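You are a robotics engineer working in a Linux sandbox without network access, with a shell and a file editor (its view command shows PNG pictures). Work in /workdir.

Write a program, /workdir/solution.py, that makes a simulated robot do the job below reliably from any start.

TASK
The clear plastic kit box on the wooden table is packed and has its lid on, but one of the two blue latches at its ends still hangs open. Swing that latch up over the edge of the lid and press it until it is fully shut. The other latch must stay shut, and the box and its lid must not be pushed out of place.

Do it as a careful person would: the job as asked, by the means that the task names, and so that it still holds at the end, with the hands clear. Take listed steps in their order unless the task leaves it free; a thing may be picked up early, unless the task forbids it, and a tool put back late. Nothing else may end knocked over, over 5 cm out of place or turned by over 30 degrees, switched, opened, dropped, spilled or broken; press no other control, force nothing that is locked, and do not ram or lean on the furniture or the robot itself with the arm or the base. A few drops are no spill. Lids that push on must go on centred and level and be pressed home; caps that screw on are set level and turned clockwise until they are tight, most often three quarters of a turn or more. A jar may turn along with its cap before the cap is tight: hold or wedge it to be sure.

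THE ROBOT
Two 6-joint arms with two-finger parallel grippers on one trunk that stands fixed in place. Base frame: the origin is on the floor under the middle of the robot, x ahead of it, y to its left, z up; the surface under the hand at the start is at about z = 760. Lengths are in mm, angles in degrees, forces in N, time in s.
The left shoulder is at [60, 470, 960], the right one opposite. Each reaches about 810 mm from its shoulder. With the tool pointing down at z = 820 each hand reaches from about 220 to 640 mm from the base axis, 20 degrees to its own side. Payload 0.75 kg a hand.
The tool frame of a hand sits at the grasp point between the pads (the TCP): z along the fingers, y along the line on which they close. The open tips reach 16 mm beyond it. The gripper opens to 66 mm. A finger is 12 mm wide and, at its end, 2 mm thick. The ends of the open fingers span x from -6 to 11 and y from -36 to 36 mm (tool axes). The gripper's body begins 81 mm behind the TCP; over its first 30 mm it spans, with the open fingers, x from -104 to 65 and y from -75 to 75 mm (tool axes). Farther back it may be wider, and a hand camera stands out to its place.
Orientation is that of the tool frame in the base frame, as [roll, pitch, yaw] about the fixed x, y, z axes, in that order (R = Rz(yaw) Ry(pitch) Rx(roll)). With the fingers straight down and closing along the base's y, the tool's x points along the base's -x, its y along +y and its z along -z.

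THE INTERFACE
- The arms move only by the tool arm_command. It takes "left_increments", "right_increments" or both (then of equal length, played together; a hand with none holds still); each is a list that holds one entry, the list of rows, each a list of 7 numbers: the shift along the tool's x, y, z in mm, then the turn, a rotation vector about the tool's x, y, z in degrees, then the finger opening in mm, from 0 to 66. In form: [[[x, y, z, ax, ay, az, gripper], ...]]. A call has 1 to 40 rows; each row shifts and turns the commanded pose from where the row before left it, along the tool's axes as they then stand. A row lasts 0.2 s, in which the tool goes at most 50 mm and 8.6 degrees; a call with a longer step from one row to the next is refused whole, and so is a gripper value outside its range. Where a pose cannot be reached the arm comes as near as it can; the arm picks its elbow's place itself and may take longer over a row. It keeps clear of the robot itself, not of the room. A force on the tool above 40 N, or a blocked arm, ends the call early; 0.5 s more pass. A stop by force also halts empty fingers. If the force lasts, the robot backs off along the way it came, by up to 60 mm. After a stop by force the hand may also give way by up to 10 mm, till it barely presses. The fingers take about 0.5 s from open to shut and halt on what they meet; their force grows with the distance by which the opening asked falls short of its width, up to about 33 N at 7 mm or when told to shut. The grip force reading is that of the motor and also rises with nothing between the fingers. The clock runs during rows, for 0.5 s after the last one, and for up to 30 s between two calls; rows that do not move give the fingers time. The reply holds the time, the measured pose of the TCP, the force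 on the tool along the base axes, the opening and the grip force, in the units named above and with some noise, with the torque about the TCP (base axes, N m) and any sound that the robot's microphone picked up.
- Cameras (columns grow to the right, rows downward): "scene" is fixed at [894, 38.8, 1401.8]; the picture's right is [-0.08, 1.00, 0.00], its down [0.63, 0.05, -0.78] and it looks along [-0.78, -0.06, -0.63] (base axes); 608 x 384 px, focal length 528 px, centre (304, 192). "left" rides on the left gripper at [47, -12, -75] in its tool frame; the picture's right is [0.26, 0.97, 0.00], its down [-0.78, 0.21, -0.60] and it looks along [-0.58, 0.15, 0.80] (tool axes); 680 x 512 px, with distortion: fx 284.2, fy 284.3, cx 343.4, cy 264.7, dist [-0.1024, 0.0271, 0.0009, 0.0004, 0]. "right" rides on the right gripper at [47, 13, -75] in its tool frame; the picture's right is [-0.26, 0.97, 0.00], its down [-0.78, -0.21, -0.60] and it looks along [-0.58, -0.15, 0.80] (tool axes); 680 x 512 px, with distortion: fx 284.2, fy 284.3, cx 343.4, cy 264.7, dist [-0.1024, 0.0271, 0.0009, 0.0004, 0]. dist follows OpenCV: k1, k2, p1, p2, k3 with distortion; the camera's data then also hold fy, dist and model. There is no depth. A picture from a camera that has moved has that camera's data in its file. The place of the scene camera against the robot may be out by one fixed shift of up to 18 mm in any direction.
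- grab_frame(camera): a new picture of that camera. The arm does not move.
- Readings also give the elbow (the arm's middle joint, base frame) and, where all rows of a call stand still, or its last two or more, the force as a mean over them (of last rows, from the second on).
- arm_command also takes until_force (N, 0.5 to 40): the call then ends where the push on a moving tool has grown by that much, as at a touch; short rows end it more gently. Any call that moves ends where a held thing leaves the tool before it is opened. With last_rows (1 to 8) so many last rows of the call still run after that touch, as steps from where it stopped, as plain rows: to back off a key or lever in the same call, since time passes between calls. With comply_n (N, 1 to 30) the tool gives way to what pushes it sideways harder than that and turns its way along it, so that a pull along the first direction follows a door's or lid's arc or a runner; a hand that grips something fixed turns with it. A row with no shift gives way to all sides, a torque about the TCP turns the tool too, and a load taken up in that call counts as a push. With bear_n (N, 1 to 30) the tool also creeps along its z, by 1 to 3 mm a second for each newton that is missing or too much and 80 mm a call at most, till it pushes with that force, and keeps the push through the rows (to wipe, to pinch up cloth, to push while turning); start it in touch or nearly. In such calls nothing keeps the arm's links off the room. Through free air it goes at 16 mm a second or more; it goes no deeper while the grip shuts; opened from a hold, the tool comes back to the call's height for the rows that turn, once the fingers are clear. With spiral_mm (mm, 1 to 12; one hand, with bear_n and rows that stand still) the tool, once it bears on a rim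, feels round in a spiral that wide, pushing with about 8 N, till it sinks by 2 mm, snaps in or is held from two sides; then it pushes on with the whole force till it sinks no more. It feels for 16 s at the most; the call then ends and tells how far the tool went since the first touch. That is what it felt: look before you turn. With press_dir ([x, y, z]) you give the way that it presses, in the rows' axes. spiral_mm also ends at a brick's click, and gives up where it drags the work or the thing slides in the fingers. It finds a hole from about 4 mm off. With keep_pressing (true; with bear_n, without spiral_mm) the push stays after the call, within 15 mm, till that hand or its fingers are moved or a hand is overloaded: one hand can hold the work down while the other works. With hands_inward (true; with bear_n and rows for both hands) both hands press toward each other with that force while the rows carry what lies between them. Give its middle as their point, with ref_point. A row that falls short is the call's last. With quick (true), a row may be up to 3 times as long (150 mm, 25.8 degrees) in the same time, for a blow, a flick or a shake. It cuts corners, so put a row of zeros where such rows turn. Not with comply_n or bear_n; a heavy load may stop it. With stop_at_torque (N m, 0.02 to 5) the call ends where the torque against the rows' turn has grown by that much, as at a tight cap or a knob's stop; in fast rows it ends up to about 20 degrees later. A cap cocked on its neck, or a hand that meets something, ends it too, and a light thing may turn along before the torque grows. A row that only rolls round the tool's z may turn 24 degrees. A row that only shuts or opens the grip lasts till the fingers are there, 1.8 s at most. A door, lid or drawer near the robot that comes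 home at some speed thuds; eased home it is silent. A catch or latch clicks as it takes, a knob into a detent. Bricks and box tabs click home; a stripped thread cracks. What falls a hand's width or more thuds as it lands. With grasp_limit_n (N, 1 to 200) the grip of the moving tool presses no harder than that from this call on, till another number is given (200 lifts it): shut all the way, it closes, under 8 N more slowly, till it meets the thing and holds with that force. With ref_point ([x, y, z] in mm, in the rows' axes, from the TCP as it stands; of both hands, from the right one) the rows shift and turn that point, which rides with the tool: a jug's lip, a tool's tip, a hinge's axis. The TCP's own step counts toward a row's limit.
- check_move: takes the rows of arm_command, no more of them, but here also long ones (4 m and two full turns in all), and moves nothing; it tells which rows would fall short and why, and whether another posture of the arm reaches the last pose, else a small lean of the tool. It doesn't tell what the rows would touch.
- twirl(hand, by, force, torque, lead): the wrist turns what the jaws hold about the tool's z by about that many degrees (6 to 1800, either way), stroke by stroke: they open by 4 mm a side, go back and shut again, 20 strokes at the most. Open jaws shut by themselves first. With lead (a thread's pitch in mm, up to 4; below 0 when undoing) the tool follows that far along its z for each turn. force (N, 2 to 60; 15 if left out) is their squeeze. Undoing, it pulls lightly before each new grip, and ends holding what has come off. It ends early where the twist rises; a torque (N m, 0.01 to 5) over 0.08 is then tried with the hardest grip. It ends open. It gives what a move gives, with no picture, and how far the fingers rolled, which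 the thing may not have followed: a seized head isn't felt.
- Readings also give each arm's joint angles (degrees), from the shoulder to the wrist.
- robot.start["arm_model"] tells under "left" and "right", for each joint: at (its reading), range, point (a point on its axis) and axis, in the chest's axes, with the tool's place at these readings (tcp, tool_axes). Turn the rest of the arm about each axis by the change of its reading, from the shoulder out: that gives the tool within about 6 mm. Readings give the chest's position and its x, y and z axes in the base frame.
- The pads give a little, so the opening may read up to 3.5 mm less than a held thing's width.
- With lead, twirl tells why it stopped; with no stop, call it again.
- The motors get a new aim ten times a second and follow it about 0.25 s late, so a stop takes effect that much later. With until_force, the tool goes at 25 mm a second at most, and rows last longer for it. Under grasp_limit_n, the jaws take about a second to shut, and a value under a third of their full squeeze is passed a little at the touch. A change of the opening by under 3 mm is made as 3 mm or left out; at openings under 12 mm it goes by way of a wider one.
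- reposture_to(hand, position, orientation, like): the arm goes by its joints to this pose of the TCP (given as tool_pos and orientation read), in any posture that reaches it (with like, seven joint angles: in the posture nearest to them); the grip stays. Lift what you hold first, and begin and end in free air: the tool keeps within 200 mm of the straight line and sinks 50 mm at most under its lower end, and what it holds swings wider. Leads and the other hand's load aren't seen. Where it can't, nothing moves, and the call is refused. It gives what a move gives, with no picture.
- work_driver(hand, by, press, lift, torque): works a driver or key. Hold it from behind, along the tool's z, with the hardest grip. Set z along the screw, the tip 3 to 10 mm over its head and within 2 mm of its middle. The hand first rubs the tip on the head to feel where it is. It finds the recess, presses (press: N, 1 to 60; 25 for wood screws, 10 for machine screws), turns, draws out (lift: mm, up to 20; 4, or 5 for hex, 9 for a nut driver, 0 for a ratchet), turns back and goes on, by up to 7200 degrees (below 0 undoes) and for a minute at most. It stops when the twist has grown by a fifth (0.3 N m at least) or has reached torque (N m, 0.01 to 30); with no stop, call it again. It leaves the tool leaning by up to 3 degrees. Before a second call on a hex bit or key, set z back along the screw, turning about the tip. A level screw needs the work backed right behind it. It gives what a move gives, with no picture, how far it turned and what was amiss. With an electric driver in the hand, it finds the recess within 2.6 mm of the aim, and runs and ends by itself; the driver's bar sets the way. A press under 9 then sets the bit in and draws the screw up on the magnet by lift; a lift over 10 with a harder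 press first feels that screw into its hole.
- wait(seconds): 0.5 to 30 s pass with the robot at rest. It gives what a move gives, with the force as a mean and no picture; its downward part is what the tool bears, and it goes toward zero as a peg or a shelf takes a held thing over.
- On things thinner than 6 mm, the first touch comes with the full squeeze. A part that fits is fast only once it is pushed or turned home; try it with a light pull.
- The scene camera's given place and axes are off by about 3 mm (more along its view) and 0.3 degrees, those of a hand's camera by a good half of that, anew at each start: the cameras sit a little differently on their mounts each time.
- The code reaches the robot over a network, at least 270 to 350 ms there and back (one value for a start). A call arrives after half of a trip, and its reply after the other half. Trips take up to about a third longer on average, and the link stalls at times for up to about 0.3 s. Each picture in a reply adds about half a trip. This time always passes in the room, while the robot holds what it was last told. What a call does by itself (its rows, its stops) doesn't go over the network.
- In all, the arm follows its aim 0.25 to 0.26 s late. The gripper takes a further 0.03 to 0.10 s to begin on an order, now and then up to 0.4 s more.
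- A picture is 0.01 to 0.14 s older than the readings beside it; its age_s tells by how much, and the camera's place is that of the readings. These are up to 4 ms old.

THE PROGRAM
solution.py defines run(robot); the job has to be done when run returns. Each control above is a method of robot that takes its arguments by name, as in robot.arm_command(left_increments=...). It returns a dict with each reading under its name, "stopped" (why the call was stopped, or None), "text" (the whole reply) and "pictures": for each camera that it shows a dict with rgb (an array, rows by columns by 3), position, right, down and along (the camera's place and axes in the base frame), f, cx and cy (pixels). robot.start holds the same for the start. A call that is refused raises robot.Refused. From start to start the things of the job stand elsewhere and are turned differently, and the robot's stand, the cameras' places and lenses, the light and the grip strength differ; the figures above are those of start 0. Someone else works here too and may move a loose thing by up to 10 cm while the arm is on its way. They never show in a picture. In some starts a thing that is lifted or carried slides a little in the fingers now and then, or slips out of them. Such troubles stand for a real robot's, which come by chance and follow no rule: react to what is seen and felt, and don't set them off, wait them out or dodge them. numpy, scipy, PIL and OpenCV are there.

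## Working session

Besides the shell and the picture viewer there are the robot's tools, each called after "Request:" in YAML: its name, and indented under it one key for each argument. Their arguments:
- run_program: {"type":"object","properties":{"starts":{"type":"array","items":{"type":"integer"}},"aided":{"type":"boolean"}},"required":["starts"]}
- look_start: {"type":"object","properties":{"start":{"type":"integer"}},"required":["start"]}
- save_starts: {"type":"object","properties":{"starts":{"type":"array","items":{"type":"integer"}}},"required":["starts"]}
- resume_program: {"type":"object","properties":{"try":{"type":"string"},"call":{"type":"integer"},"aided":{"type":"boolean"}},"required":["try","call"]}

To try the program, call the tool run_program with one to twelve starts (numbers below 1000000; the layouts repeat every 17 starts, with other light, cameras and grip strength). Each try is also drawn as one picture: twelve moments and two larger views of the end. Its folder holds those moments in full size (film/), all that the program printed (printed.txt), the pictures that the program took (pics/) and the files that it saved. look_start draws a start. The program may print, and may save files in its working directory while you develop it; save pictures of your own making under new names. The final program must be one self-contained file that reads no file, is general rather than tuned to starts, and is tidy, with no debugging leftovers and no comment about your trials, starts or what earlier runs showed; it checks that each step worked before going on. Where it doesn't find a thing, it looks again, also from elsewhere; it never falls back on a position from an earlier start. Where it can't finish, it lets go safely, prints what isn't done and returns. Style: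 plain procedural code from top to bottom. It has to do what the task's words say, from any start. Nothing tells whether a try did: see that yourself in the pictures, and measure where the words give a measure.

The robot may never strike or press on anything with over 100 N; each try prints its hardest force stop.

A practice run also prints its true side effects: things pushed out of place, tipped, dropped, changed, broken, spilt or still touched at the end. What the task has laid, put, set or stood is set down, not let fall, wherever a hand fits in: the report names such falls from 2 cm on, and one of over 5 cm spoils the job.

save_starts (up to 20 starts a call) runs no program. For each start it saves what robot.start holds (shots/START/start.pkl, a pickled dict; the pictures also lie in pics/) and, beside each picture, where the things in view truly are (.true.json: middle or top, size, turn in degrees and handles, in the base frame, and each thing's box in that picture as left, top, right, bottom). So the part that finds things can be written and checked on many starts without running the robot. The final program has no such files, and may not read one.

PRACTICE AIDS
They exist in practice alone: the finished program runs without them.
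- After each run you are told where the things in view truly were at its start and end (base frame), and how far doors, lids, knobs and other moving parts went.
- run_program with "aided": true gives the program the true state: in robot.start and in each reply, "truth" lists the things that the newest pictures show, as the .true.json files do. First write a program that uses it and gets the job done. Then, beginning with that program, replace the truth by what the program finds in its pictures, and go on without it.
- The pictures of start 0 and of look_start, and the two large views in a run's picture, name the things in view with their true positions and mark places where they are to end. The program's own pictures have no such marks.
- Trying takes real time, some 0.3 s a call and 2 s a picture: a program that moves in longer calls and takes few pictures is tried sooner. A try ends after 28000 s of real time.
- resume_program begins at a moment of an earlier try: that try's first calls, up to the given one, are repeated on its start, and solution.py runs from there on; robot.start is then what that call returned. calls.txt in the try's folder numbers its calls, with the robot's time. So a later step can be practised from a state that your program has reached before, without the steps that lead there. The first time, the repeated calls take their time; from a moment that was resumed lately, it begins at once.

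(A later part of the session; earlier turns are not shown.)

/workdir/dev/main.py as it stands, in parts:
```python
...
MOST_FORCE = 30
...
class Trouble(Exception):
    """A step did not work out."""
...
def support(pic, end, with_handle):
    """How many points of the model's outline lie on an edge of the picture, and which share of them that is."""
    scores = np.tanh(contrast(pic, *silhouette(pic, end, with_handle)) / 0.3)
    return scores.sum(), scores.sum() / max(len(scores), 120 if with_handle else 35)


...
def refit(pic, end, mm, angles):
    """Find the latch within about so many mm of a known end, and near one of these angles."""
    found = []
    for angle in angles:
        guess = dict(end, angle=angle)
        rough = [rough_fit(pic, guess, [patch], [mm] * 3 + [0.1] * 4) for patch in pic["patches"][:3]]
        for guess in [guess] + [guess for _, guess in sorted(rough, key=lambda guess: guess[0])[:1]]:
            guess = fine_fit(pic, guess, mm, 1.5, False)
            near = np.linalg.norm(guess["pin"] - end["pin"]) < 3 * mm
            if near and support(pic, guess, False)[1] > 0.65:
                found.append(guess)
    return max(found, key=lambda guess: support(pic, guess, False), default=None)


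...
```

Request:
run_program:
  starts: [9,1,2,5,6,7]
  aided: true

```text
start 9: the program ran to its end; ended at 119 s after 59 calls; force stops 0; side effects: none; picture: runs/011_start9/film.png
truly, at the start (base frame, mm): table box left latch middle [470.0, 23.0, 879.0], turned to 148.0 degrees (shut 0.0, open 150.0); table box carry handle middle [457.0, -150.0, 927.0], turned to -0.0 degrees (shut 0.0, open 92.0); box lid middle [470.0, -150.0, 916.0], turned -90.0 degrees; storage box middle [470.0, -150.0, 840.0], turned -90.0 degrees; hand weight middle [470.0, -150.0, 798.0], turned -90.0 degrees; table box right latch middle [470.0, -320.0, 918.0], turned to -0.0 degrees (shut 0.0, open 150.0)
truly, at the end (base frame, mm): table box left latch middle [470.0, 22.0, 918.0], turned to -0.0 degrees (shut 0.0, open 150.0); table box right latch middle [471.0, -318.0, 918.0], turned to -0.0 degrees (shut 0.0, open 150.0); table box carry handle middle [457.0, -148.0, 927.0], turned to -0.0 degrees (shut 0.0, open 92.0); box lid middle [470.0, -148.0, 916.0], turned -90.0 degrees; storage box middle [470.0, -148.0, 840.0], turned -90.0 degrees; hand weight middle [470.0, -148.0, 798.0], turned -90.0 degrees
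truly, parts that move: table box left latch turns from 0 (shut) to 150 (open) degrees: 148 at the start, -0 to 148.2 on the way, -0 at the end; table box carry handle turns from 0 (shut) to 92 (open) degrees: -0 at the start, -0 to -0 on the way, -0 at the end; table box right latch turns from 0 (shut) to 150 (open) degrees: -0 at the start, -0 to -0 on the way, -0 at the end
2.2 1.9] yaw 4.2 ang 25 q 0.81 0.67 | true 25.5 [470.0, 18.0, 898.0] F [ 14.  -6. -10.] 
 82.8 R push3   tip [ -0.1 -22.  -41.5] pin [ 475.5 -321.3  897.2] [-0.3 -2. ] yaw -3.4 ang 0  | true -0.0 [471.0, -314.0, 898.0] F [-2. -3. -4.] 
 84.1 L push4   tip [-0.2 16.  17.5] pin [493.1  33.3 910.3] [2.2 1.9] yaw 4.2 ang 25  | true 23.7 [470.0, 18.0, 898.0] F [-10.   9.   1.] 
 85.4 R push3   tip [ -0.1 -22.1 -41.5] pin [ 475.5 -321.3  897.2] [-0.3 -2. ] yaw -3.4 ang 0  | true -0.0 [471.0, -314.0, 898.0] F [-1. -3. -3.] 
 86.7 L push6   tip [-0.3 15.3 18.1] pin [493.1  33.3 910.3] [2.2 1.9] yaw 4.2 ang 25  | true 22.0 [470.0, 18.0, 898.0] F [-6. 10.  0.] 
 88.0 R push4   tip [ -0.1 -22.1 -41.5] pin [ 475.5 -321.3  897.2] [-0.3 -2. ] yaw -3.4 ang 0  | true -0.0 [471.0, -314.0, 898.0] F [ 4. -6. -5.] 
 89.2 L push8   tip [-0.4 14.2 18.8] pin [493.1  33.3 910.3] [2.2 1.9] yaw 4.2 ang 25  | true 19.5 [470.0, 18.0, 898.0] F [-9. 13.  2.] 
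 90.5 R push6   tip [ -0.1 -21.9 -41.6] pin [ 475.5 -321.3  897.2] [-0.3 -2. ] yaw -3.4 ang 0  | true -0.0 [471.0, -314.0, 898.0] F [-0. -7. -4.] 
   >> ['heard: click']
 91.7 L push10  tip [-4.7  7.9 21.6] pin [493.1  33.3 910.3] [2.2 1.9] yaw 4.2 ang 25  | true -0.0 [470.0, 18.0, 898.0] F [-10.  11.   3.] 
 93.0 L push5   tip [-4.7  7.8 21.7] pin [493.1  33.3 910.3] [2.2 1.9] yaw 4.2 ang 25  | true -0.0 [470.0, 18.0, 898.0] F [-4.  8. -1.] 
 94.2 R push3   tip [  0.1 -21.9 -41.6] pin [ 475.5 -321.3  897.2] [-0.3 -2. ] yaw -3.4 ang 0  | true -0.0 [471.0, -314.0, 898.0] F [-4. -6. -1.] 
 95.5 L push0   tip [-4.5  8.  21.6] pin [493.1  33.3 910.3] [2.2 1.9] yaw 4.2 ang 25  | true -0.0 [470.0, 18.0, 898.0] F [-4.  3. -0.] 
 96.8 R push0   tip [ -0.  -21.9 -41.6] pin [ 475.5 -321.3  897.2] [-0.3 -2. ] yaw -3.4 ang 0  | true -0.0 [471.0, -314.0, 898.0] F [-6. -0. -1.] 
102.9 L withdraw tip [ 0.4 70.5 95.6] pin [493.1  33.3 910.3] [2.2 1.9] yaw 4.2 ang 25  | true -0.0 [470.0, 18.0, 898.0] F [ 6. -3. -8.] 
109.8 R withdraw tip [ 3.4 72.5 93.1] pin [ 475.5 -321.3  897.2] [-0.3 -2. ] yaw -3.4 ang 0  | true -0.0 [471.0, -314.0, 898.0] F [  1.   1. -10.] 
112.1 R survey  tip [14.9 76.6 90.9] pin [ 474.6 -318.   902.2] [-0.3 -0.6] yaw -3.6 ang -1 q 0.95 0.95 | true -0.0 [471.0, -314.0, 898.0] F [ 2. -1. -6.] [ 2.  -1.5 -0.5]
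118.1 L survey  tip [ 2.  83.3 93.4] pin [471.   23.6 909.6] [3.6 1.3] yaw -0.2 ang 0 q 0.94 0.95 | true -0.0 [470.0, 18.0, 898.0] F [-15.   9.  -4.] [ 2.   2.  -1.5]
Done: both latches are shut and the hands are clear.

start 1: the program ran to its end; ended at 123 s after 65 calls; force stops 0; side effects: none; picture: runs/011_start1/film.png
truly, at the start (base frame, mm): table box left latch middle [470.0, -27.0, 879.0], turned to 148.0 degrees (shut 0.0, open 150.0); table box carry handle middle [457.0, -200.0, 927.0], turned to -0.0 degrees (shut 0.0, open 92.0); box lid middle [470.0, -200.0, 916.0], turned -90.0 degrees; storage box middle [470.0, -200.0, 840.0], turned -90.0 degrees; hand weight middle [470.0, -200.0, 798.0], turned -90.0 degrees; table box right latch middle [470.0, -370.0, 918.0], turned to -0.0 degrees (shut 0.0, open 150.0)
truly, at the end (base frame, mm): table box left latch middle [469.0, -29.0, 918.0], turned to -0.0 degrees (shut 0.0, open 150.0); table box right latch middle [470.0, -369.0, 918.0], turned to -0.0 degrees (shut 0.0, open 150.0); table box carry handle middle [456.0, -199.0, 927.0], turned to -0.0 degrees (shut 0.0, open 92.0); box lid middle [469.0, -199.0, 916.0], turned -90.0 degrees; storage box middle [469.0, -199.0, 840.0], turned -90.0 degrees; hand weight middle [469.0, -199.0, 798.0], turned -90.0 degrees
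truly, parts that move: table box left latch turns from 0 (shut) to 150 (open) degrees: 148 at the start, -0 to 148.2 on the way, -0 at the end; table box carry handle turns from 0 (shut) to 92 (open) degrees: -0 at the start, -0 to -0 on the way, -0 at the end; table box right latch turns from 0 (shut) to 150 (open) degrees: -0 at the start, -0 to -0 on the way, -0 at the end
ang 2  | true -0.0 [470.0, -365.0, 898.0] F [ 4. -3. -3.] 
 87.3 L push6   tip [-0.9 13.9 16.8] pin [463.3 -35.  894. ] [ 0.5 -0.1] yaw -0.4 ang 22  | true 20.7 [470.0, -33.0, 898.0] F [-2.  8. -0.] 
 88.6 R push4   tip [ -0.8 -21.4 -41. ] pin [ 469.4 -369.8  892.8] [ 1.1 -0.3] yaw -1.9 ang 2  | true -0.0 [470.0, -365.0, 898.0] F [-1. -2. -4.] 
 89.8 L push8   tip [-1.1 13.7 17. ] pin [463.3 -35.  894. ] [ 0.5 -0.1] yaw -0.4 ang 22  | true 20.2 [470.0, -33.0, 898.0] F [-10.  13.   3.] 
 91.0 R push6   tip [ -0.8 -21.5 -40.9] pin [ 469.4 -369.8  892.8] [ 1.1 -0.3] yaw -1.9 ang 2  | true -0.0 [470.0, -365.0, 898.0] F [ 4. -8. -5.] 
 92.3 L push10  tip [-1.3 13.3 17.1] pin [463.3 -35.  894. ] [ 0.5 -0.1] yaw -0.4 ang 22  | true 19.0 [469.0, -33.0, 898.0] F [-12.  17.   2.] 
 93.5 R push8   tip [ -0.7 -21.5 -40.9] pin [ 469.4 -369.8  892.8] [ 1.1 -0.3] yaw -1.9 ang 2  | true -0.0 [470.0, -365.0, 898.0] F [ 1. -7. -4.] 
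 94.8 L push12  tip [-1.2 12.5 17.8] pin [463.3 -35.  894. ] [ 0.5 -0.1] yaw -0.4 ang 22  | true 17.0 [469.0, -33.0, 898.0] F [-6. 16.  1.] 
   >> ['heard: click']
 96.0 R push10  tip [ -0.6 -21.7 -40.9] pin [ 469.4 -369.8  892.8] [ 1.1 -0.3] yaw -1.9 ang 2  | true -0.0 [470.0, -365.0, 898.0] F [  8. -11.  -5.] 
 97.3 L push7   tip [-6.   7.6 18.8] pin [463.3 -35.  894. ] [ 0.5 -0.1] yaw -0.4 ang 22  | true -0.0 [469.0, -33.0, 898.0] F [ 8.  1. -5.] 
 98.5 R push5   tip [ -0.5 -21.6 -40.9] pin [ 469.4 -369.8  892.8] [ 1.1 -0.3] yaw -1.9 ang 2  | true -0.0 [470.0, -365.0, 898.0] F [ 3. -4. -4.] 
 99.8 L push0   tip [-5.9  8.  18.7] pin [463.3 -35.  894. ] [ 0.5 -0.1] yaw -0.4 ang 22  | true -0.0 [469.0, -33.0, 898.0] F [10. -7. -5.] 
101.0 R push0   tip [ -0.5 -21.4 -40.8] pin [ 469.4 -369.8  892.8] [ 1.1 -0.3] yaw -1.9 ang 2  | true -0.0 [470.0, -365.0, 898.0] F [ 1.  0. -2.] 
107.4 L withdraw tip [ 0.1 71.8 99. ] pin [463.3 -35.  894. ] [ 0.5 -0.1] yaw -0.4 ang 22  | true -0.0 [469.0, -33.0, 898.0] F [ -1.   0. -10.] 
114.0 R withdraw tip [ 2.2 72.8 93. ] pin [ 469.4 -369.8  892.8] [ 1.1 -0.3] yaw -1.9 ang 2  | true -0.0 [470.0, -365.0, 898.0] F [ 0.  2. -9.] 
116.3 R survey  tip [16.9 76.8 90.2] pin [ 470.6 -368.   898.1] [1.1 0.9] yaw -2.2 ang -0 q 0.93 0.95 | true -0.0 [470.0, -365.0, 898.0] F [ 1. -2. -7.] [ 3.   2.  -0.5]
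122.4 L survey  tip [-15.   72.1  89.6] pin [465.3 -35.4 900.6] [0.2 1.5] yaw 1.0 ang -0 q 0.92 0.93 | true -0.0 [469.0, -33.0, 898.0] F [-18.  14.  -4.] [3.  0.5 0.5]
Done: both latches are shut and the hands are clear.

start 2: the program ran to its end; ended at 132 s after 68 calls; force stops 0; side effects: none; picture: runs/011_start2/film.png
truly, at the start (base frame, mm): table box left latch middle [470.0, -27.0, 879.0], turned to 148.0 degrees (shut 0.0, open 150.0); table box carry handle middle [457.0, -200.0, 927.0], turned to -0.0 degrees (shut 0.0, open 92.0); box lid middle [470.0, -200.0, 916.0], turned -90.0 degrees; storage box middle [470.0, -200.0, 840.0], turned -90.0 degrees; table box right latch middle [470.0, -370.0, 918.0], turned to -0.0 degrees (shut 0.0, open 150.0); hand weight middle [470.0, -200.0, 798.0], turned -90.0 degrees
truly, at the end (base frame, mm): table box left latch middle [469.0, -28.0, 918.0], turned to -0.0 degrees (shut 0.0, open 150.0); table box right latch middle [471.0, -368.0, 918.0], turned to -0.0 degrees (shut 0.0, open 150.0); table box carry handle middle [457.0, -198.0, 927.0], turned to -0.0 degrees (shut 0.0, open 92.0); box lid middle [470.0, -198.0, 916.0], turned -90.0 degrees; storage box middle [470.0, -198.0, 840.0], turned -90.0 degrees; hand weight middle [470.0, -198.0, 798.0], turned -90.0 degrees
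truly, parts that move: table box left latch turns from 0 (shut) to 150 (open) degrees: 148 at the start, -0 to 148.2 on the way, -0 at the end; table box carry handle turns from 0 (shut) to 92 (open) degrees: -0 at the start, -0 to -0 on the way, -0 at the end; table box right latch turns from 0 (shut) to 150 (open) degrees: -0 at the start, -0 to -0 on the way, -0 at the end
ng 23  | true 22.2 [470.0, -32.0, 898.0] F [-8.  9.  4.] 
 95.7 R push3   tip [ -0.3 -21.8 -42. ] pin [ 473.6 -369.5  898.3] [-0.3 -1.5] yaw -2.4 ang 0  | true -0.0 [471.0, -364.0, 898.0] F [ 5. -5. -3.] 
 97.0 L push6   tip [-1.2 14.9 18.4] pin [462.7 -35.6 892.7] [-0.7 -0.4] yaw -1.4 ang 23  | true 21.3 [470.0, -32.0, 898.0] F [-7. 11.  2.] 
 98.3 R push4   tip [ -0.3 -21.9 -42. ] pin [ 473.6 -369.5  898.3] [-0.3 -1.5] yaw -2.4 ang 0  | true -0.0 [471.0, -364.0, 898.0] F [-2. -5. -2.] 
 99.6 L push8   tip [-1.1 13.9 18.9] pin [462.7 -35.6 892.7] [-0.7 -0.4] yaw -1.4 ang 23  | true 18.9 [470.0, -32.0, 898.0] F [-14.  15.   4.] 
100.9 R push6   tip [ -0.4 -21.8 -42. ] pin [ 473.6 -369.5  898.3] [-0.3 -1.5] yaw -2.4 ang 0  | true -0.0 [471.0, -364.0, 898.0] F [  2. -10.  -2.] 
102.2 L push10  tip [-1.  13.4 19.1] pin [462.7 -35.6 892.7] [-0.7 -0.4] yaw -1.4 ang 23  | true 17.5 [470.0, -32.0, 898.0] F [-8. 17.  3.] 
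103.5 R push8   tip [ -0.4 -21.7 -41.9] pin [ 473.6 -369.5  898.3] [-0.3 -1.5] yaw -2.4 ang 0  | true -0.0 [471.0, -364.0, 898.0] F [ 0. -7. -3.] 
   >> ['heard: click']
104.8 L push12  tip [-6.3  7.4 20.3] pin [462.7 -35.6 892.7] [-0.7 -0.4] yaw -1.4 ang 23  | true -0.0 [469.0, -32.0, 898.0] F [-8. 14.  3.] 
106.2 L push6   tip [-6.4  7.3 20.3] pin [462.7 -35.6 892.7] [-0.7 -0.4] yaw -1.4 ang 23  | true -0.0 [469.0, -32.0, 898.0] F [-3.  9. -0.] 
107.5 R push4   tip [ -0.4 -21.6 -41.9] pin [ 473.6 -369.5  898.3] [-0.3 -1.5] yaw -2.4 ang 0  | true -0.0 [471.0, -364.0, 898.0] F [ 3. -6. -3.] 
108.8 L push0   tip [-6.2  7.7 20.5] pin [462.7 -35.6 892.7] [-0.7 -0.4] yaw -1.4 ang 23  | true -0.0 [469.0, -32.0, 898.0] F [ 1. -0. -1.] 
110.1 R push0   tip [ -0.4 -21.5 -41.9] pin [ 473.6 -369.5  898.3] [-0.3 -1.5] yaw -2.4 ang 0  | true -0.0 [471.0, -364.0, 898.0] F [-3. -0. -1.] 
116.6 L withdraw tip [-1.3 72.8 99.4] pin [462.7 -35.6 892.7] [-0.7 -0.4] yaw -1.4 ang 23  | true -0.0 [469.0, -32.0, 898.0] F [ 2. -1. -8.] 
123.4 R withdraw tip [-0.1 71.1 96.1] pin [ 473.6 -369.5  898.3] [-0.3 -1.5] yaw -2.4 ang 0  | true -0.0 [471.0, -364.0, 898.0] F [ 1.  1. -8.] 
125.5 R survey  tip [12.1 78.  96.2] pin [ 473.5 -366.2  900.9] [-0.5 -0.7] yaw -2.4 ang -0 q 0.92 0.93 | true -0.0 [471.0, -364.0, 898.0] F [ 2. -2. -7.] [ 1.5  0.5 -2. ]
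131.8 L survey  tip [-16.4  70.2  93.2] pin [466.2 -33.1 893.6] [-1.5  1.4] yaw 0.6 ang -0 q 0.92 0.93 | true -0.0 [469.0, -32.0, 898.0] F [-12.  11.  -4.] [ 1.5  1.  -0.5]
Done: both latches are shut and the hands are clear.

start 5: the program ran to its end; ended at 124 s after 63 calls; force stops 0; side effects: none; picture: runs/011_start5/film.png
truly, at the start (base frame, mm): table box left latch middle [470.0, -27.0, 879.0], turned to 148.0 degrees (shut 0.0, open 150.0); table box carry handle middle [457.0, -200.0, 927.0], turned to -0.0 degrees (shut 0.0, open 92.0); box lid middle [470.0, -200.0, 916.0], turned -90.0 degrees; storage box middle [470.0, -200.0, 840.0], turned -90.0 degrees; table box right latch middle [470.0, -370.0, 918.0], turned to -0.0 degrees (shut 0.0, open 150.0); hand weight middle [470.0, -200.0, 798.0], turned -90.0 degrees
truly, at the end (base frame, mm): table box left latch middle [469.0, -29.0, 918.0], turned to -0.0 degrees (shut 0.0, open 150.0); table box right latch middle [470.0, -369.0, 918.0], turned to -0.0 degrees (shut 0.0, open 150.0); table box carry handle middle [456.0, -199.0, 927.0], turned to -0.0 degrees (shut 0.0, open 92.0); box lid middle [470.0, -199.0, 916.0], turned -90.0 degrees; storage box middle [470.0, -199.0, 840.0], turned -90.0 degrees; hand weight middle [470.0, -199.0, 798.0], turned -90.0 degrees
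truly, parts that move: table box left latch turns from 0 (shut) to 150 (open) degrees: 148 at the start, -0 to 148.2 on the way, -0 at the end; table box carry handle turns from 0 (shut) to 92 (open) degrees: -0 at the start, -0 to -0 on the way, -0 at the end; table box right latch turns from 0 (shut) to 150 (open) degrees: -0 at the start, -0 to -0 on the way, -0 at the end
0.8 ang 1  | true -0.0 [470.0, -365.0, 898.0] F [ 0. -1. -3.] 
 86.9 L push6   tip [-1.7 15.2 17.1] pin [463.  -35.9 896.3] [-0.4  0.7] yaw -1.7 ang 26  | true 22.6 [470.0, -33.0, 898.0] F [-14.  14.   2.] 
 88.3 R push4   tip [ -0.9 -19.5 -41.7] pin [ 460.7 -360.7  891.4] [ 3.2 -0.6] yaw 0.8 ang 1  | true -0.0 [470.0, -365.0, 898.0] F [ 5. -4. -3.] 
 89.6 L push8   tip [-1.7 14.7 17.5] pin [463.  -35.9 896.3] [-0.4  0.7] yaw -1.7 ang 26  | true 21.0 [470.0, -33.0, 898.0] F [-9. 15.  1.] 
 91.0 R push6   tip [ -0.9 -19.5 -41.7] pin [ 460.7 -360.7  891.4] [ 3.2 -0.6] yaw 0.8 ang 1  | true -0.0 [470.0, -365.0, 898.0] F [ 7. -9. -3.] 
 92.3 L push10  tip [-1.6 13.8 17.6] pin [463.  -35.9 896.3] [-0.4  0.7] yaw -1.7 ang 26  | true 19.1 [470.0, -33.0, 898.0] F [-10.  17.   2.] 
 93.6 R push8   tip [ -0.8 -19.4 -41.8] pin [ 460.7 -360.7  891.4] [ 3.2 -0.6] yaw 0.8 ang 1  | true -0.0 [470.0, -365.0, 898.0] F [ 5. -9. -4.] 
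 94.9 L push12  tip [-1.5 13.1 18.1] pin [463.  -35.9 896.3] [-0.4  0.7] yaw -1.7 ang 26  | true 16.3 [470.0, -33.0, 898.0] F [-12.  21.   3.] 
   >> ['heard: click']
 96.2 R push10  tip [ -0.7 -19.4 -41.7] pin [ 460.7 -360.7  891.4] [ 3.2 -0.6] yaw 0.8 ang 1  | true -0.0 [470.0, -365.0, 898.0] F [-4. -8. -2.] 
 97.5 L push7   tip [-6.1  7.5 19.1] pin [463.  -35.9 896.3] [-0.4  0.7] yaw -1.7 ang 26  | true -0.0 [469.0, -33.0, 898.0] F [-4. 10. -2.] 
 98.8 R push5   tip [ -0.7 -19.3 -41.8] pin [ 460.7 -360.7  891.4] [ 3.2 -0.6] yaw 0.8 ang 1  | true -0.0 [470.0, -365.0, 898.0] F [ 2. -4. -4.] 
100.1 L push0   tip [-6.   7.7 19.1] pin [463.  -35.9 896.3] [-0.4  0.7] yaw -1.7 ang 26  | true -0.0 [469.0, -33.0, 898.0] F [ 6. -5. -3.] 
101.4 R push0   tip [ -0.8 -19.1 -41.5] pin [ 460.7 -360.7  891.4] [ 3.2 -0.6] yaw 0.8 ang 1  | true -0.0 [470.0, -365.0, 898.0] F [-5.  3. -0.] 
107.7 L withdraw tip [-0.7 70.5 96.6] pin [463.  -35.9 896.3] [-0.4  0.7] yaw -1.7 ang 26  | true -0.0 [469.0, -33.0, 898.0] F [-1.  1. -9.] 
114.7 R withdraw tip [ 0.6 71.5 92.7] pin [ 460.7 -360.7  891.4] [ 3.2 -0.6] yaw 0.8 ang 1  | true -0.0 [470.0, -365.0, 898.0] F [ 1.  1. -8.] 
117.0 R survey  tip [18.6 72.2 92.9] pin [ 464.8 -364.2  893.2] [ 2.8 -0.1] yaw 0.3 ang -0 q 0.93 0.94 | true -0.0 [470.0, -365.0, 898.0] F [ 3. -2. -6.] [-1.5 -2.   3.5]
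123.3 L survey  tip [-16.9  70.9  96.3] pin [465.5 -34.2 893.3] [-1.7  1.3] yaw -0.6 ang 0 q 0.93 0.93 | true -0.0 [469.0, -33.0, 898.0] F [-19.  15.  -7.] [-1.5  2.   1.5]
Done: both latches are shut and the hands are clear.

start 6: the program ran to its end; ended at 118 s after 62 calls; force stops 0; side effects: none; picture: runs/011_start6/film.png
truly, at the start (base frame, mm): table box left latch middle [470.0, 23.0, 879.0], turned to 148.0 degrees (shut 0.0, open 150.0); table box carry handle middle [457.0, -150.0, 927.0], turned to -0.0 degrees (shut 0.0, open 92.0); box lid middle [470.0, -150.0, 916.0], turned -90.0 degrees; storage box middle [470.0, -150.0, 840.0], turned -90.0 degrees; table box right latch middle [470.0, -320.0, 918.0], turned to -0.0 degrees (shut 0.0, open 150.0); hand weight middle [470.0, -150.0, 798.0], turned -90.0 degrees
truly, at the end (base frame, mm): table box left latch middle [470.0, 21.0, 918.0], turned to -0.0 degrees (shut 0.0, open 150.0); table box right latch middle [470.0, -318.0, 918.0], turned to -0.0 degrees (shut 0.0, open 150.0); table box carry handle middle [457.0, -148.0, 927.0], turned to -0.0 degrees (shut 0.0, open 92.0); box lid middle [470.0, -148.0, 916.0], turned -90.0 degrees; storage box middle [470.0, -149.0, 840.0], turned -90.0 degrees; hand weight middle [470.0, -148.0, 798.0], turned -90.0 degrees
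truly, parts that move: table box left latch turns from 0 (shut) to 150 (open) degrees: 148 at the start, -0 to 148.2 on the way, -0 at the end; table box carry handle turns from 0 (shut) to 92 (open) degrees: -0 at the start, -0 to -0 on the way, -0 at the end; table box right latch turns from 0 (shut) to 150 (open) degrees: -0 at the start, -0 to -0 on the way, -0 at the end
[2.8 1.8] yaw 0.4 ang 26 q 0.74 0.72 | true 24.5 [470.0, 17.0, 898.0] F [ 16.  -7. -12.] 
 82.5 R push3   tip [  0.1 -22.  -41.9] pin [ 469.2 -318.   903. ] [-0.   1.6] yaw 1.8 ang 2  | true -0.0 [470.0, -314.0, 898.0] F [-7. -4. -2.] 
 83.8 L push4   tip [-0.7 15.8 15.6] pin [479.6  22.8 909.2] [2.8 1.8] yaw 0.4 ang 26  | true 22.1 [470.0, 18.0, 898.0] F [-13.   9.   2.] 
 85.0 R push3   tip [  0.2 -21.9 -41.8] pin [ 469.2 -318.   903. ] [-0.   1.6] yaw 1.8 ang 2  | true -0.0 [470.0, -314.0, 898.0] F [-5. -3. -2.] 
 86.2 L push6   tip [-0.8 15.2 16.6] pin [479.6  22.8 909.2] [2.8 1.8] yaw 0.4 ang 26  | true 19.5 [470.0, 18.0, 898.0] F [-18.  14.   2.] 
 87.5 R push4   tip [  0.1 -21.9 -41.8] pin [ 469.2 -318.   903. ] [-0.   1.6] yaw 1.8 ang 2  | true -0.0 [470.0, -314.0, 898.0] F [-6. -4. -2.] 
 88.8 L push8   tip [-0.6 14.4 17. ] pin [479.6  22.8 909.2] [2.8 1.8] yaw 0.4 ang 26  | true 17.4 [470.0, 17.0, 898.0] F [-19.  18.   3.] 
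 90.0 R push6   tip [ -0.  -21.8 -41.7] pin [ 469.2 -318.   903. ] [-0.   1.6] yaw 1.8 ang 2  | true -0.0 [470.0, -315.0, 898.0] F [ 7. -8. -4.] 
   >> ['heard: click']
 91.2 L push10  tip [-4.1  9.2 18.6] pin [479.6  22.8 909.2] [2.8 1.8] yaw 0.4 ang 26  | true -0.0 [470.0, 17.0, 898.0] F [-11.  11.   2.] 
 92.6 L push5   tip [-4.   9.1 18.7] pin [479.6  22.8 909.2] [2.8 1.8] yaw 0.4 ang 26  | true -0.0 [470.0, 17.0, 898.0] F [-2.  7. -2.] 
 93.8 R push3   tip [ -0.  -21.7 -41.8] pin [ 469.2 -318.   903. ] [-0.   1.6] yaw 1.8 ang 2  | true -0.0 [470.0, -315.0, 898.0] F [-2. -4. -4.] 
 95.1 L push0   tip [-4.   9.3 18.6] pin [479.6  22.8 909.2] [2.8 1.8] yaw 0.4 ang 26  | true -0.0 [470.0, 17.0, 898.0] F [ 2. -0. -4.] 
 96.3 R push0   tip [ -0.3 -21.7 -41. ] pin [ 469.2 -318.   903. ] [-0.   1.6] yaw 1.8 ang 2  | true -0.0 [470.0, -315.0, 898.0] F [-11.   0.  -0.] 
102.5 L withdraw tip [ 0.5 71.3 96.5] pin [479.6  22.8 909.2] [2.8 1.8] yaw 0.4 ang 26  | true -0.0 [470.0, 17.0, 898.0] F [ 2. -1. -8.] 
109.0 R withdraw tip [ 0.6 73.8 94.4] pin [ 469.2 -318.   903. ] [-0.   1.6] yaw 1.8 ang 2  | true -0.0 [470.0, -315.0, 898.0] F [ 2.  0. -8.] 
111.3 R survey  tip [11.1 79.7 99.6] pin [ 466.8 -313.8  900.9] [-0.   0.9] yaw 2.2 ang 0 q 0.89 0.91 | true -0.0 [470.0, -315.0, 898.0] F [ 2. -1. -7.] [0.  1.  1.5]
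117.6 L survey  tip [ -2.2  75.2 100.8] pin [466.8  20.6 902.1] [ 0.9 -0.1] yaw -1.2 ang 0 q 0.90 0.89 | true -0.0 [470.0, 17.0, 898.0] F [-18.  11.  -4.] [ 0.5  1.5 -1.5]
Done: both latches are shut and the hands are clear.

start 7: the program ran to its end; ended at 118 s after 63 calls; force stops 0; side effects: none; picture: runs/011_start7/film.png
truly, at the start (base frame, mm): table box left latch middle [470.0, -27.0, 879.0], turned to 148.0 degrees (shut 0.0, open 150.0); table box carry handle middle [457.0, -200.0, 927.0], turned to -0.0 degrees (shut 0.0, open 92.0); box lid middle [470.0, -200.0, 916.0], turned -90.0 degrees; storage box middle [470.0, -200.0, 840.0], turned -90.0 degrees; hand weight middle [470.0, -200.0, 798.0], turned -90.0 degrees; table box right latch middle [470.0, -370.0, 918.0], turned to -0.0 degrees (shut 0.0, open 150.0)
truly, at the end (base frame, mm): table box left latch middle [469.0, -29.0, 918.0], turned to -0.0 degrees (shut 0.0, open 150.0); table box right latch middle [470.0, -369.0, 918.0], turned to -0.0 degrees (shut 0.0, open 150.0); table box carry handle middle [456.0, -199.0, 927.0], turned to -0.0 degrees (shut 0.0, open 92.0); box lid middle [469.0, -199.0, 916.0], turned -90.0 degrees; storage box middle [469.0, -199.0, 840.0], turned -90.0 degrees; hand weight middle [469.0, -199.0, 798.0], turned -90.0 degrees
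truly, parts that move: table box left latch turns from 0 (shut) to 150 (open) degrees: 148 at the start, -0 to 148.2 on the way, -0 at the end; table box carry handle turns from 0 (shut) to 92 (open) degrees: -0 at the start, -0 to -0 on the way, -0 at the end; table box right latch turns from 0 (shut) to 150 (open) degrees: -0 at the start, -0 to -0 on the way, -0 at the end
 ] yaw -1.1 ang 23  | true 20.7 [470.0, -33.0, 898.0] F [-15.  12.   4.] 
 83.3 R push3   tip [ -1.3 -21.2 -40.4] pin [ 473.1 -370.6  894.3] [0.2 0.7] yaw -2.3 ang -0  | true -0.0 [470.0, -365.0, 898.0] F [-4. -1. -3.] 
 84.5 L push6   tip [-0.3 13.6 17.7] pin [463.4 -33.8 896.5] [-0.4 -1. ] yaw -1.1 ang 23  | true 20.3 [470.0, -33.0, 898.0] F [-7. 11.  3.] 
 85.7 R push4   tip [ -1.3 -21.  -40.3] pin [ 473.1 -370.6  894.3] [0.2 0.7] yaw -2.3 ang -0  | true -0.0 [470.0, -365.0, 898.0] F [ 1. -4. -4.] 
 86.8 L push8   tip [-0.3 12.9 17.8] pin [463.4 -33.8 896.5] [-0.4 -1. ] yaw -1.1 ang 23  | true 19.1 [470.0, -33.0, 898.0] F [-8. 14.  3.] 
 88.0 R push6   tip [ -1.3 -21.  -40.3] pin [ 473.1 -370.6  894.3] [0.2 0.7] yaw -2.3 ang -0  | true -0.0 [470.0, -365.0, 898.0] F [ 8. -7. -5.] 
 89.2 L push10  tip [-0.2 12.2 18.3] pin [463.4 -33.8 896.5] [-0.4 -1. ] yaw -1.1 ang 23  | true 17.4 [470.0, -33.0, 898.0] F [-14.  20.   4.] 
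 90.4 R push8   tip [ -1.2 -21.  -40.3] pin [ 473.1 -370.6  894.3] [0.2 0.7] yaw -2.3 ang -0  | true -0.0 [470.0, -365.0, 898.0] F [-5. -6. -2.] 
   >> ['heard: click']
 91.6 L push12  tip [-5.8  6.2 19.6] pin [463.4 -33.8 896.5] [-0.4 -1. ] yaw -1.1 ang 23  | true -0.0 [469.0, -33.0, 898.0] F [-10.  15.   2.] 
 92.8 L push6   tip [-5.8  6.1 19.6] pin [463.4 -33.8 896.5] [-0.4 -1. ] yaw -1.1 ang 23  | true -0.0 [469.0, -33.0, 898.0] F [-4.  9. -1.] 
 94.1 R push4   tip [ -1.3 -20.8 -40.3] pin [ 473.1 -370.6  894.3] [0.2 0.7] yaw -2.3 ang -0  | true -0.0 [470.0, -365.0, 898.0] F [-3. -3. -3.] 
 95.3 L push0   tip [-5.7  6.4 19.7] pin [463.4 -33.8 896.5] [-0.4 -1. ] yaw -1.1 ang 23  | true -0.0 [469.0, -33.0, 898.0] F [-2.  3. -0.] 
 96.5 R push0   tip [ -1.3 -20.5 -40.3] pin [ 473.1 -370.6  894.3] [0.2 0.7] yaw -2.3 ang -0  | true -0.0 [470.0, -365.0, 898.0] F [-9.  2. -2.] 
102.5 L withdraw tip [-0.1 70.1 98.4] pin [463.4 -33.8 896.5] [-0.4 -1. ] yaw -1.1 ang 23  | true -0.0 [469.0, -33.0, 898.0] F [10. -6. -8.] 
109.0 R withdraw tip [ 0.1 72.1 94.5] pin [ 473.1 -370.6  894.3] [0.2 0.7] yaw -2.3 ang -0  | true -0.0 [470.0, -365.0, 898.0] F [-1.  3. -9.] 
111.0 R survey  tip [13.6 77.6 92.9] pin [ 472.2 -368.3  900.3] [0.1 1.8] yaw -1.8 ang 0 q 0.89 0.91 | true -0.0 [470.0, -365.0, 898.0] F [ 2. -2. -6.] [ 0. -1. -1.]
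117.0 L survey  tip [-15.9  73.9  88.6] pin [466.5 -34.1 900.1] [-0.3  0.3] yaw 1.2 ang -0 q 0.91 0.92 | true -0.0 [469.0, -33.0, 898.0] F [-18.  13.  -6.] [1.5 0.  0.5]
Done: both latches are shut and the hands are clear.
```

```bash
cd /workdir; for d in runs/011_*; do echo $d; grep -v -E "push|slack|withdraw|click" $d/printed.txt | sed -E 's/pin \[[^]]*\] \[[^]]*\]//; s/ F \[.*//' | cut -c1-230 | head -10; done
```

```text
runs/011_start1
  6.6 R survey  tip [21.8 68.6 95.2]  yaw -2.4 ang -0 q 0.93 0.95 | true -0.0 [470.0, -366.0, 898.0]
 11.4 L survey  tip [-19.4  75.4  95.1]  yaw 0.8 ang 148 q 0.92 0.93 | true 148.0 [470.0, -34.0, 898.0]
 18.1 R look    tip [-0.2 76.3 -0.1]  yaw -1.9 ang 2 q 0.93 0.67 | true -0.0 [470.0, -366.0, 898.0]
(-6 -0.2) (-8 0.1) (-10 0.4) (-12 -0.3) (-14 0.0) (-16 -0.3) (-18 -0.1) (-20 0.4) (-22 1.2) (-24 3.1)
 45.4 R brace   tip [ -0.4 -20.9 -43.9]  yaw -1.9 ang 2  | true -0.0 [470.0, -366.0, 898.0]
 50.3 L look    tip [ 6.6 80.  -9.3]  yaw 2.1 ang 148 q 0.88 0.62 | true 148.0 [470.0, -34.0, 898.0]
 59.9 L look    tip [  0.9  47.  -41.4]  yaw 2.2 ang 145 q 0.89 0.66 | true 148.1 [470.0, -34.0, 898.0]
 65.2 L look    tip [ -0.   -5.5 -42.6]  yaw 1.5 ang 146 q 0.85 0.66 | true 148.1 [470.0, -33.0, 898.0]
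 74.3 L look    tip [ -2.3  13.3 -14.7]  yaw 1.6 ang 100 q 0.76 0.54 | true 102.7 [470.0, -33.0, 898.0]
 81.0 L look    tip [ 0.9 14.4 13.3]  yaw -0.4 ang 22 q 0.75 0.50 | true 24.9 [470.0, -33.0, 898.0]
runs/011_start2
  7.3 R survey  tip [35.3 68.  92.7]  yaw -2.7 ang 0 q 0.93 0.94 | true -0.0 [470.0, -366.0, 898.0]
 11.9 L survey  tip [-21.   75.3 104. ]  yaw 0.4 ang 148 q 0.93 0.93 | true 148.0 [470.0, -34.0, 898.0]
 18.9 R look    tip [ 4.8 77.7 -6.2]  yaw -2.4 ang 0 q 0.91 0.85 | true -0.0 [470.0, -366.0, 898.0]
(-6 0.2) (-8 -0.0) (-10 0.1) (-12 0.2) (-14 -0.0) (-16 -0.2) (-18 0.3) (-20 0.6) (-22 2.4) (-24 4.3)
 50.0 R brace   tip [  0.7 -19.7 -44.8]  yaw -2.4 ang 0  | true -0.0 [470.0, -366.0, 898.0]
 55.0 L look    tip [  8.   85.3 -16. ]  yaw 1.5 ang 146 q 0.89 0.64 | true 148.1 [470.0, -34.0, 898.0]
 67.5 L look    tip [ -0.9  43.4 -38.6]  yaw 0.6 ang 147 q 0.92 0.68 | true 148.1 [470.0, -33.0, 898.0]
 73.2 L look    tip [ -0.4  -6.  -41. ]  yaw -0.2 ang 147 q 0.86 0.73 | true 148.2 [470.0, -33.0, 898.0]
 83.6 L look    tip [  1.6  14.  -15.3]  yaw 0.2 ang 101 q 0.77 0.55 | true 101.6 [470.0, -32.0, 898.0]
 90.3 L look    tip [ 1.9 15.6 16.3]  yaw -1.4 ang 23 q 0.75 0.51 | true 25.4 [470.0, -32.0, 898.0]
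runs/011_start5
  6.1 R survey  tip [  9.4  79.1 100. ]  yaw 0.2 ang -0 q 0.93 0.94 | true -0.0 [470.0, -366.0, 898.0]
 10.8 L survey  tip [-10.8  62.9 100.8]  yaw -0.5 ang 148 q 0.84 0.89 | true 148.0 [470.0, -34.0, 898.0]
 17.8 R look    tip [-0.9 82.  -6.5]  yaw 0.8 ang 1 q 0.91 0.77 | true -0.0 [470.0, -366.0, 898.0]
(-6 -0.0) (-8 0.6) (-10 0.1) (-12 0.5) (-14 0.4) (-16 1.2) (-18 0.6) (-20 1.8) (-22 3.7)
 44.6 R brace   tip [ -0.9 -18.3 -44.4]  yaw 0.8 ang 1  | true -0.0 [470.0, -366.0, 898.0]
 49.7 L look    tip [  6.8  84.1 -23.1]  yaw 0.8 ang 147 q 0.88 0.60 | true 148.0 [470.0, -34.0, 898.0]
 59.3 L look    tip [ -1.2  44.6 -39.5]  yaw 0.5 ang 147 q 0.91 0.62 | true 148.1 [470.0, -33.0, 898.0]
 63.6 L look    tip [  0.8  -5.5 -40.1]  yaw -1.2 ang 148 q 0.86 0.68 | true 148.1 [470.0, -33.0, 898.0]
 73.7 L look    tip [ -0.3  14.4 -19. ]  yaw -1.0 ang 103 q 0.79 0.55 | true 102.9 [470.0, -33.0, 898.0]
 80.2 L look    tip [-0.5 16.4 15.3]  yaw -1.7 ang 26 q 0.84 0.63 | true 27.1 [470.0, -33.0, 898.0]
runs/011_start6
  6.9 R survey  tip [27.5 58.9 92.9]  yaw 2.0 ang -0 q 0.92 0.93 | true -0.0 [470.0, -316.0, 898.0]
 11.5 L survey  tip [-24.8  81.1  94.3]  yaw -1.4 ang 148 q 0.94 0.91 | true 148.0 [470.0, 16.0, 898.0]
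 17.9 R look    tip [ 3.3 74.2 -8.2]  yaw 1.8 ang 2 q 0.90 0.82 | true -0.0 [470.0, -316.0, 898.0]
(-6 -1.2) (-8 -1.1) (-10 -0.2) (-12 0.0) (-14 0.3) (-16 -0.4) (-18 -0.3) (-20 -0.4) (-22 1.3) (-24 3.2)
 44.7 R brace   tip [  0.3 -20.8 -44.5]  yaw 1.8 ang 2  | true -0.0 [470.0, -316.0, 898.0]
 49.9 L look    tip [-12.   80.5 -27.3]  yaw 0.4 ang 148 q 0.83 0.55 | true 148.1 [470.0, 16.0, 898.0]
 59.1 L look    tip [  2.9  42.6 -40.1]  yaw 2.8 ang 148 q 0.88 0.57 | true 148.1 [470.0, 17.0, 898.0]
 63.0 L look    tip [  0.1  -4.5 -41. ]  yaw 2.4 ang 148 q 0.84 0.62 | true 148.1 [470.0, 17.0, 898.0]
 73.6 L look    tip [ -1.2  13.2 -14.6]  yaw 2.2 ang 101 q 0.78 0.57 | true 101.9 [470.0, 17.0, 898.0]
 79.8 L look    tip [ 2.8 16.2 13.6]  yaw 0.4 ang 26 q 0.74 0.72 | true 24.5 [470.0, 17.0, 898.0]
runs/011_start7
  7.2 R survey  tip [14.4 78.6 90.2]  yaw -2.0 ang 0 q 0.89 0.91 | true -0.0 [470.0, -366.0, 898.0]
 11.8 L survey  tip [-11.4  63.2  96.3]  yaw 0.9 ang 148 q 0.81 0.87 | true 148.0 [470.0, -34.0, 898.0]
 18.5 R look    tip [ 2.  74.5 -1.2]  yaw -2.3 ang -0 q 0.88 0.49 | true -0.0 [470.0, -366.0, 898.0]
(-6 0.6) (-8 0.8) (-10 1.3) (-12 0.6) (-14 1.0) (-16 1.0) (-18 0.7) (-20 0.6) (-22 2.3) (-24 4.2)
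 45.7 R brace   tip [ -1.8 -19.8 -42.5]  yaw -2.3 ang -0  | true -0.0 [470.0, -366.0, 898.0]
 50.5 L look    tip [  6.7  83.6 -13.1]  yaw 2.1 ang 145 q 0.89 0.71 | true 148.0 [470.0, -34.0, 898.0]
 59.7 L look    tip [ -0.7  43.9 -42.2]  yaw 1.8 ang 146 q 0.90 0.64 | true 148.1 [470.0, -34.0, 898.0]
 63.6 L look    tip [ -0.2  -6.4 -41.6]  yaw 0.9 ang 148 q 0.86 0.76 | true 148.1 [470.0, -33.0, 898.0]
 72.1 L look    tip [  0.6  14.3 -15.9]  yaw 0.9 ang 100 q 0.80 0.56 | true 101.0 [470.0, -33.0, 898.0]
 78.5 L look    tip [ 0.9 14.8 14.6]  yaw -1.1 ang 23 q 0.75 0.44 | true 25.3 [470.0, -33.0, 898.0]
runs/011_start9
  6.5 R survey  tip [16.  73.5 90.8]  yaw -3.7 ang -1 q 0.94 0.94 | true -0.0 [470.0, -316.0, 898.0]
 11.4 L survey  tip [-18.9  65.2  89.2]  yaw -0.4 ang 148 q 0.84 0.88 | true 148.0 [470.0, 16.0, 898.0]
 18.2 R look    tip [ 1.9 76.  -0.6]  yaw -3.4 ang 0 q 0.95 0.70 | true -0.0 [470.0, -316.0, 898.0]
(-6 -0.8) (-8 -0.6) (-10 -0.2) (-12 -0.5) (-14 -0.6) (-16 -0.8) (-18 -1.1) (-20 -0.1) (-22 1.8) (-24 3.6)
 45.6 R brace   tip [  0.7 -20.4 -43.7]  yaw -3.4 ang 0  | true -0.0 [470.0, -316.0, 898.0]
 50.8 L look    tip [-26.2  66.8 -16.3]  yaw 1.6 ang 148 q 0.82 0.54 | true 148.1 [470.0, 16.0, 898.0]
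 60.3 L look    tip [  5.9  45.7 -41.2]  yaw 5.4 ang 148 q 0.93 0.73 | true 148.1 [470.0, 17.0, 898.0]
 64.6 L look    tip [  5.   -5.5 -41. ]  yaw 6.4 ang 148 q 0.91 0.70 | true 148.1 [470.0, 17.0, 898.0]
 73.4 L look    tip [ -3.   10.  -16.9]  yaw 4.8 ang 105 q 0.76 0.54 | true 100.9 [470.0, 18.0, 898.0]
 80.2 L look    tip [ 1.  16.7 16.8]  yaw 4.2 ang 25 q 0.81 0.67 | true 25.5 [470.0, 18.0, 898.0]
```

View /workdir/runs/011_start2/film.png

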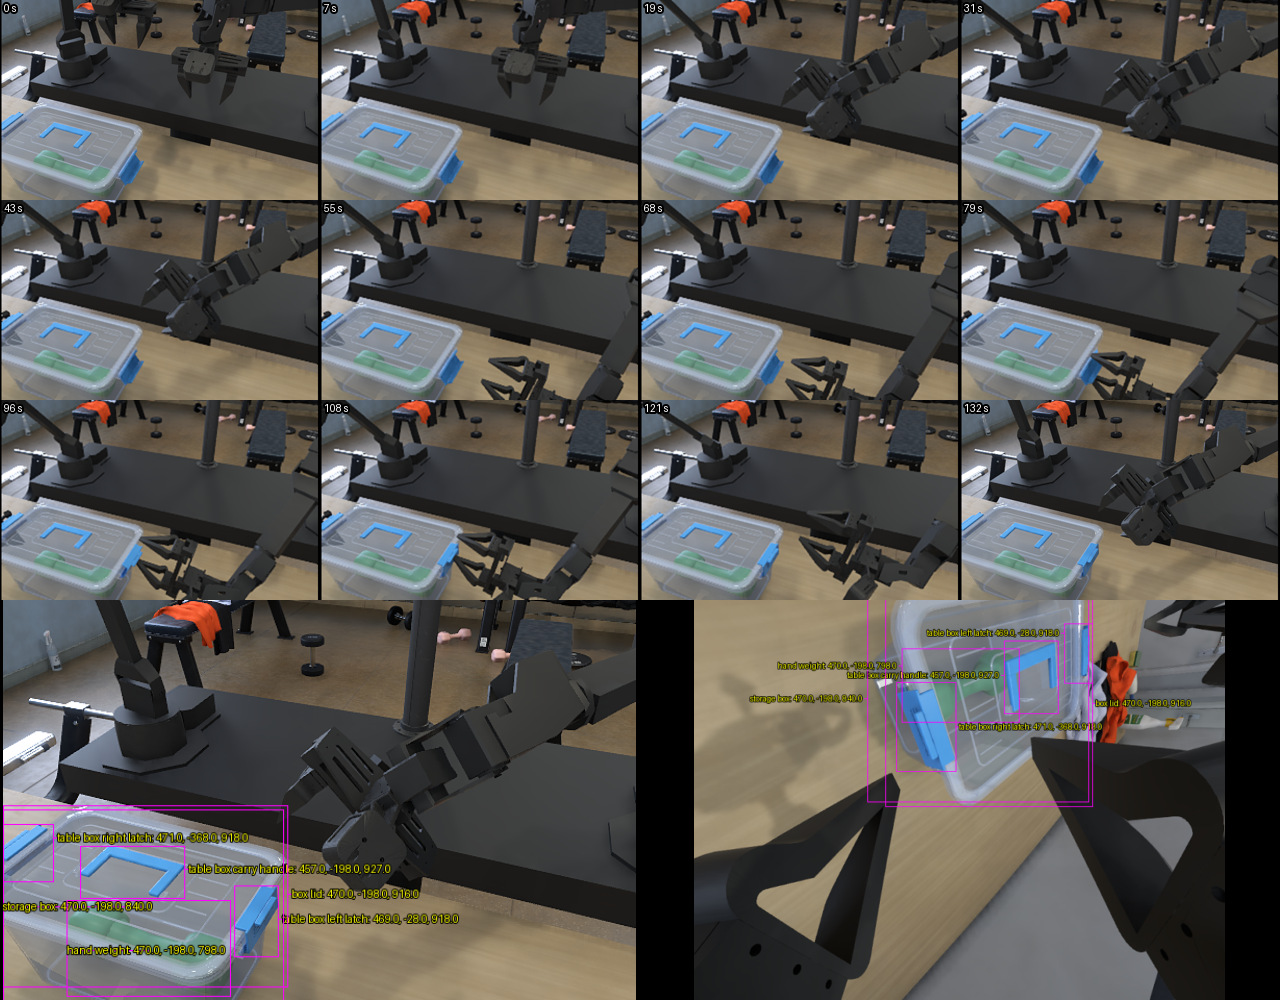

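```bash
cd /workdir; sed -i 's/if near and support(pic, guess, False)\[1\] > 0.65:/if near and support(pic, guess, False)[1] > 0.6:/' dev/main.py
cat > dev/faults.py <<'E'

# ======== injected faults (development only)
COUNT=dict(half=0,press=0,search=0)
_look2=look
def look(arm,mm,angles):
    a=_look2(arm,mm,angles)
    if angles==(75,150):
        COUNT['half']+=1
        if COUNT['half']==1: raise Trouble('injected')
    return a
_press=press_home
def press_home(w,b):
    global MOST_FORCE
    COUNT['press']+=1;MOST_FORCE=4 if COUNT['press']==1 else 30
    _press(w,b)
_search=search
def search(pic,degrees,outward=None):
    if outward is None:
        COUNT['search']+=1
        e=None if degrees<1 or COUNT['search']<=3 else _search(pic,degrees)
        print('search',degrees,pic['position'],None if e is None else (e['pin'],e['angle'],support(pic,e,False),support(pic,e,True)));return e
    return _search(pic,degrees,outward)
E
cat dev/main.py dev/wrap.py dev/faults.py > solution.py
```

```text
(no output)
```

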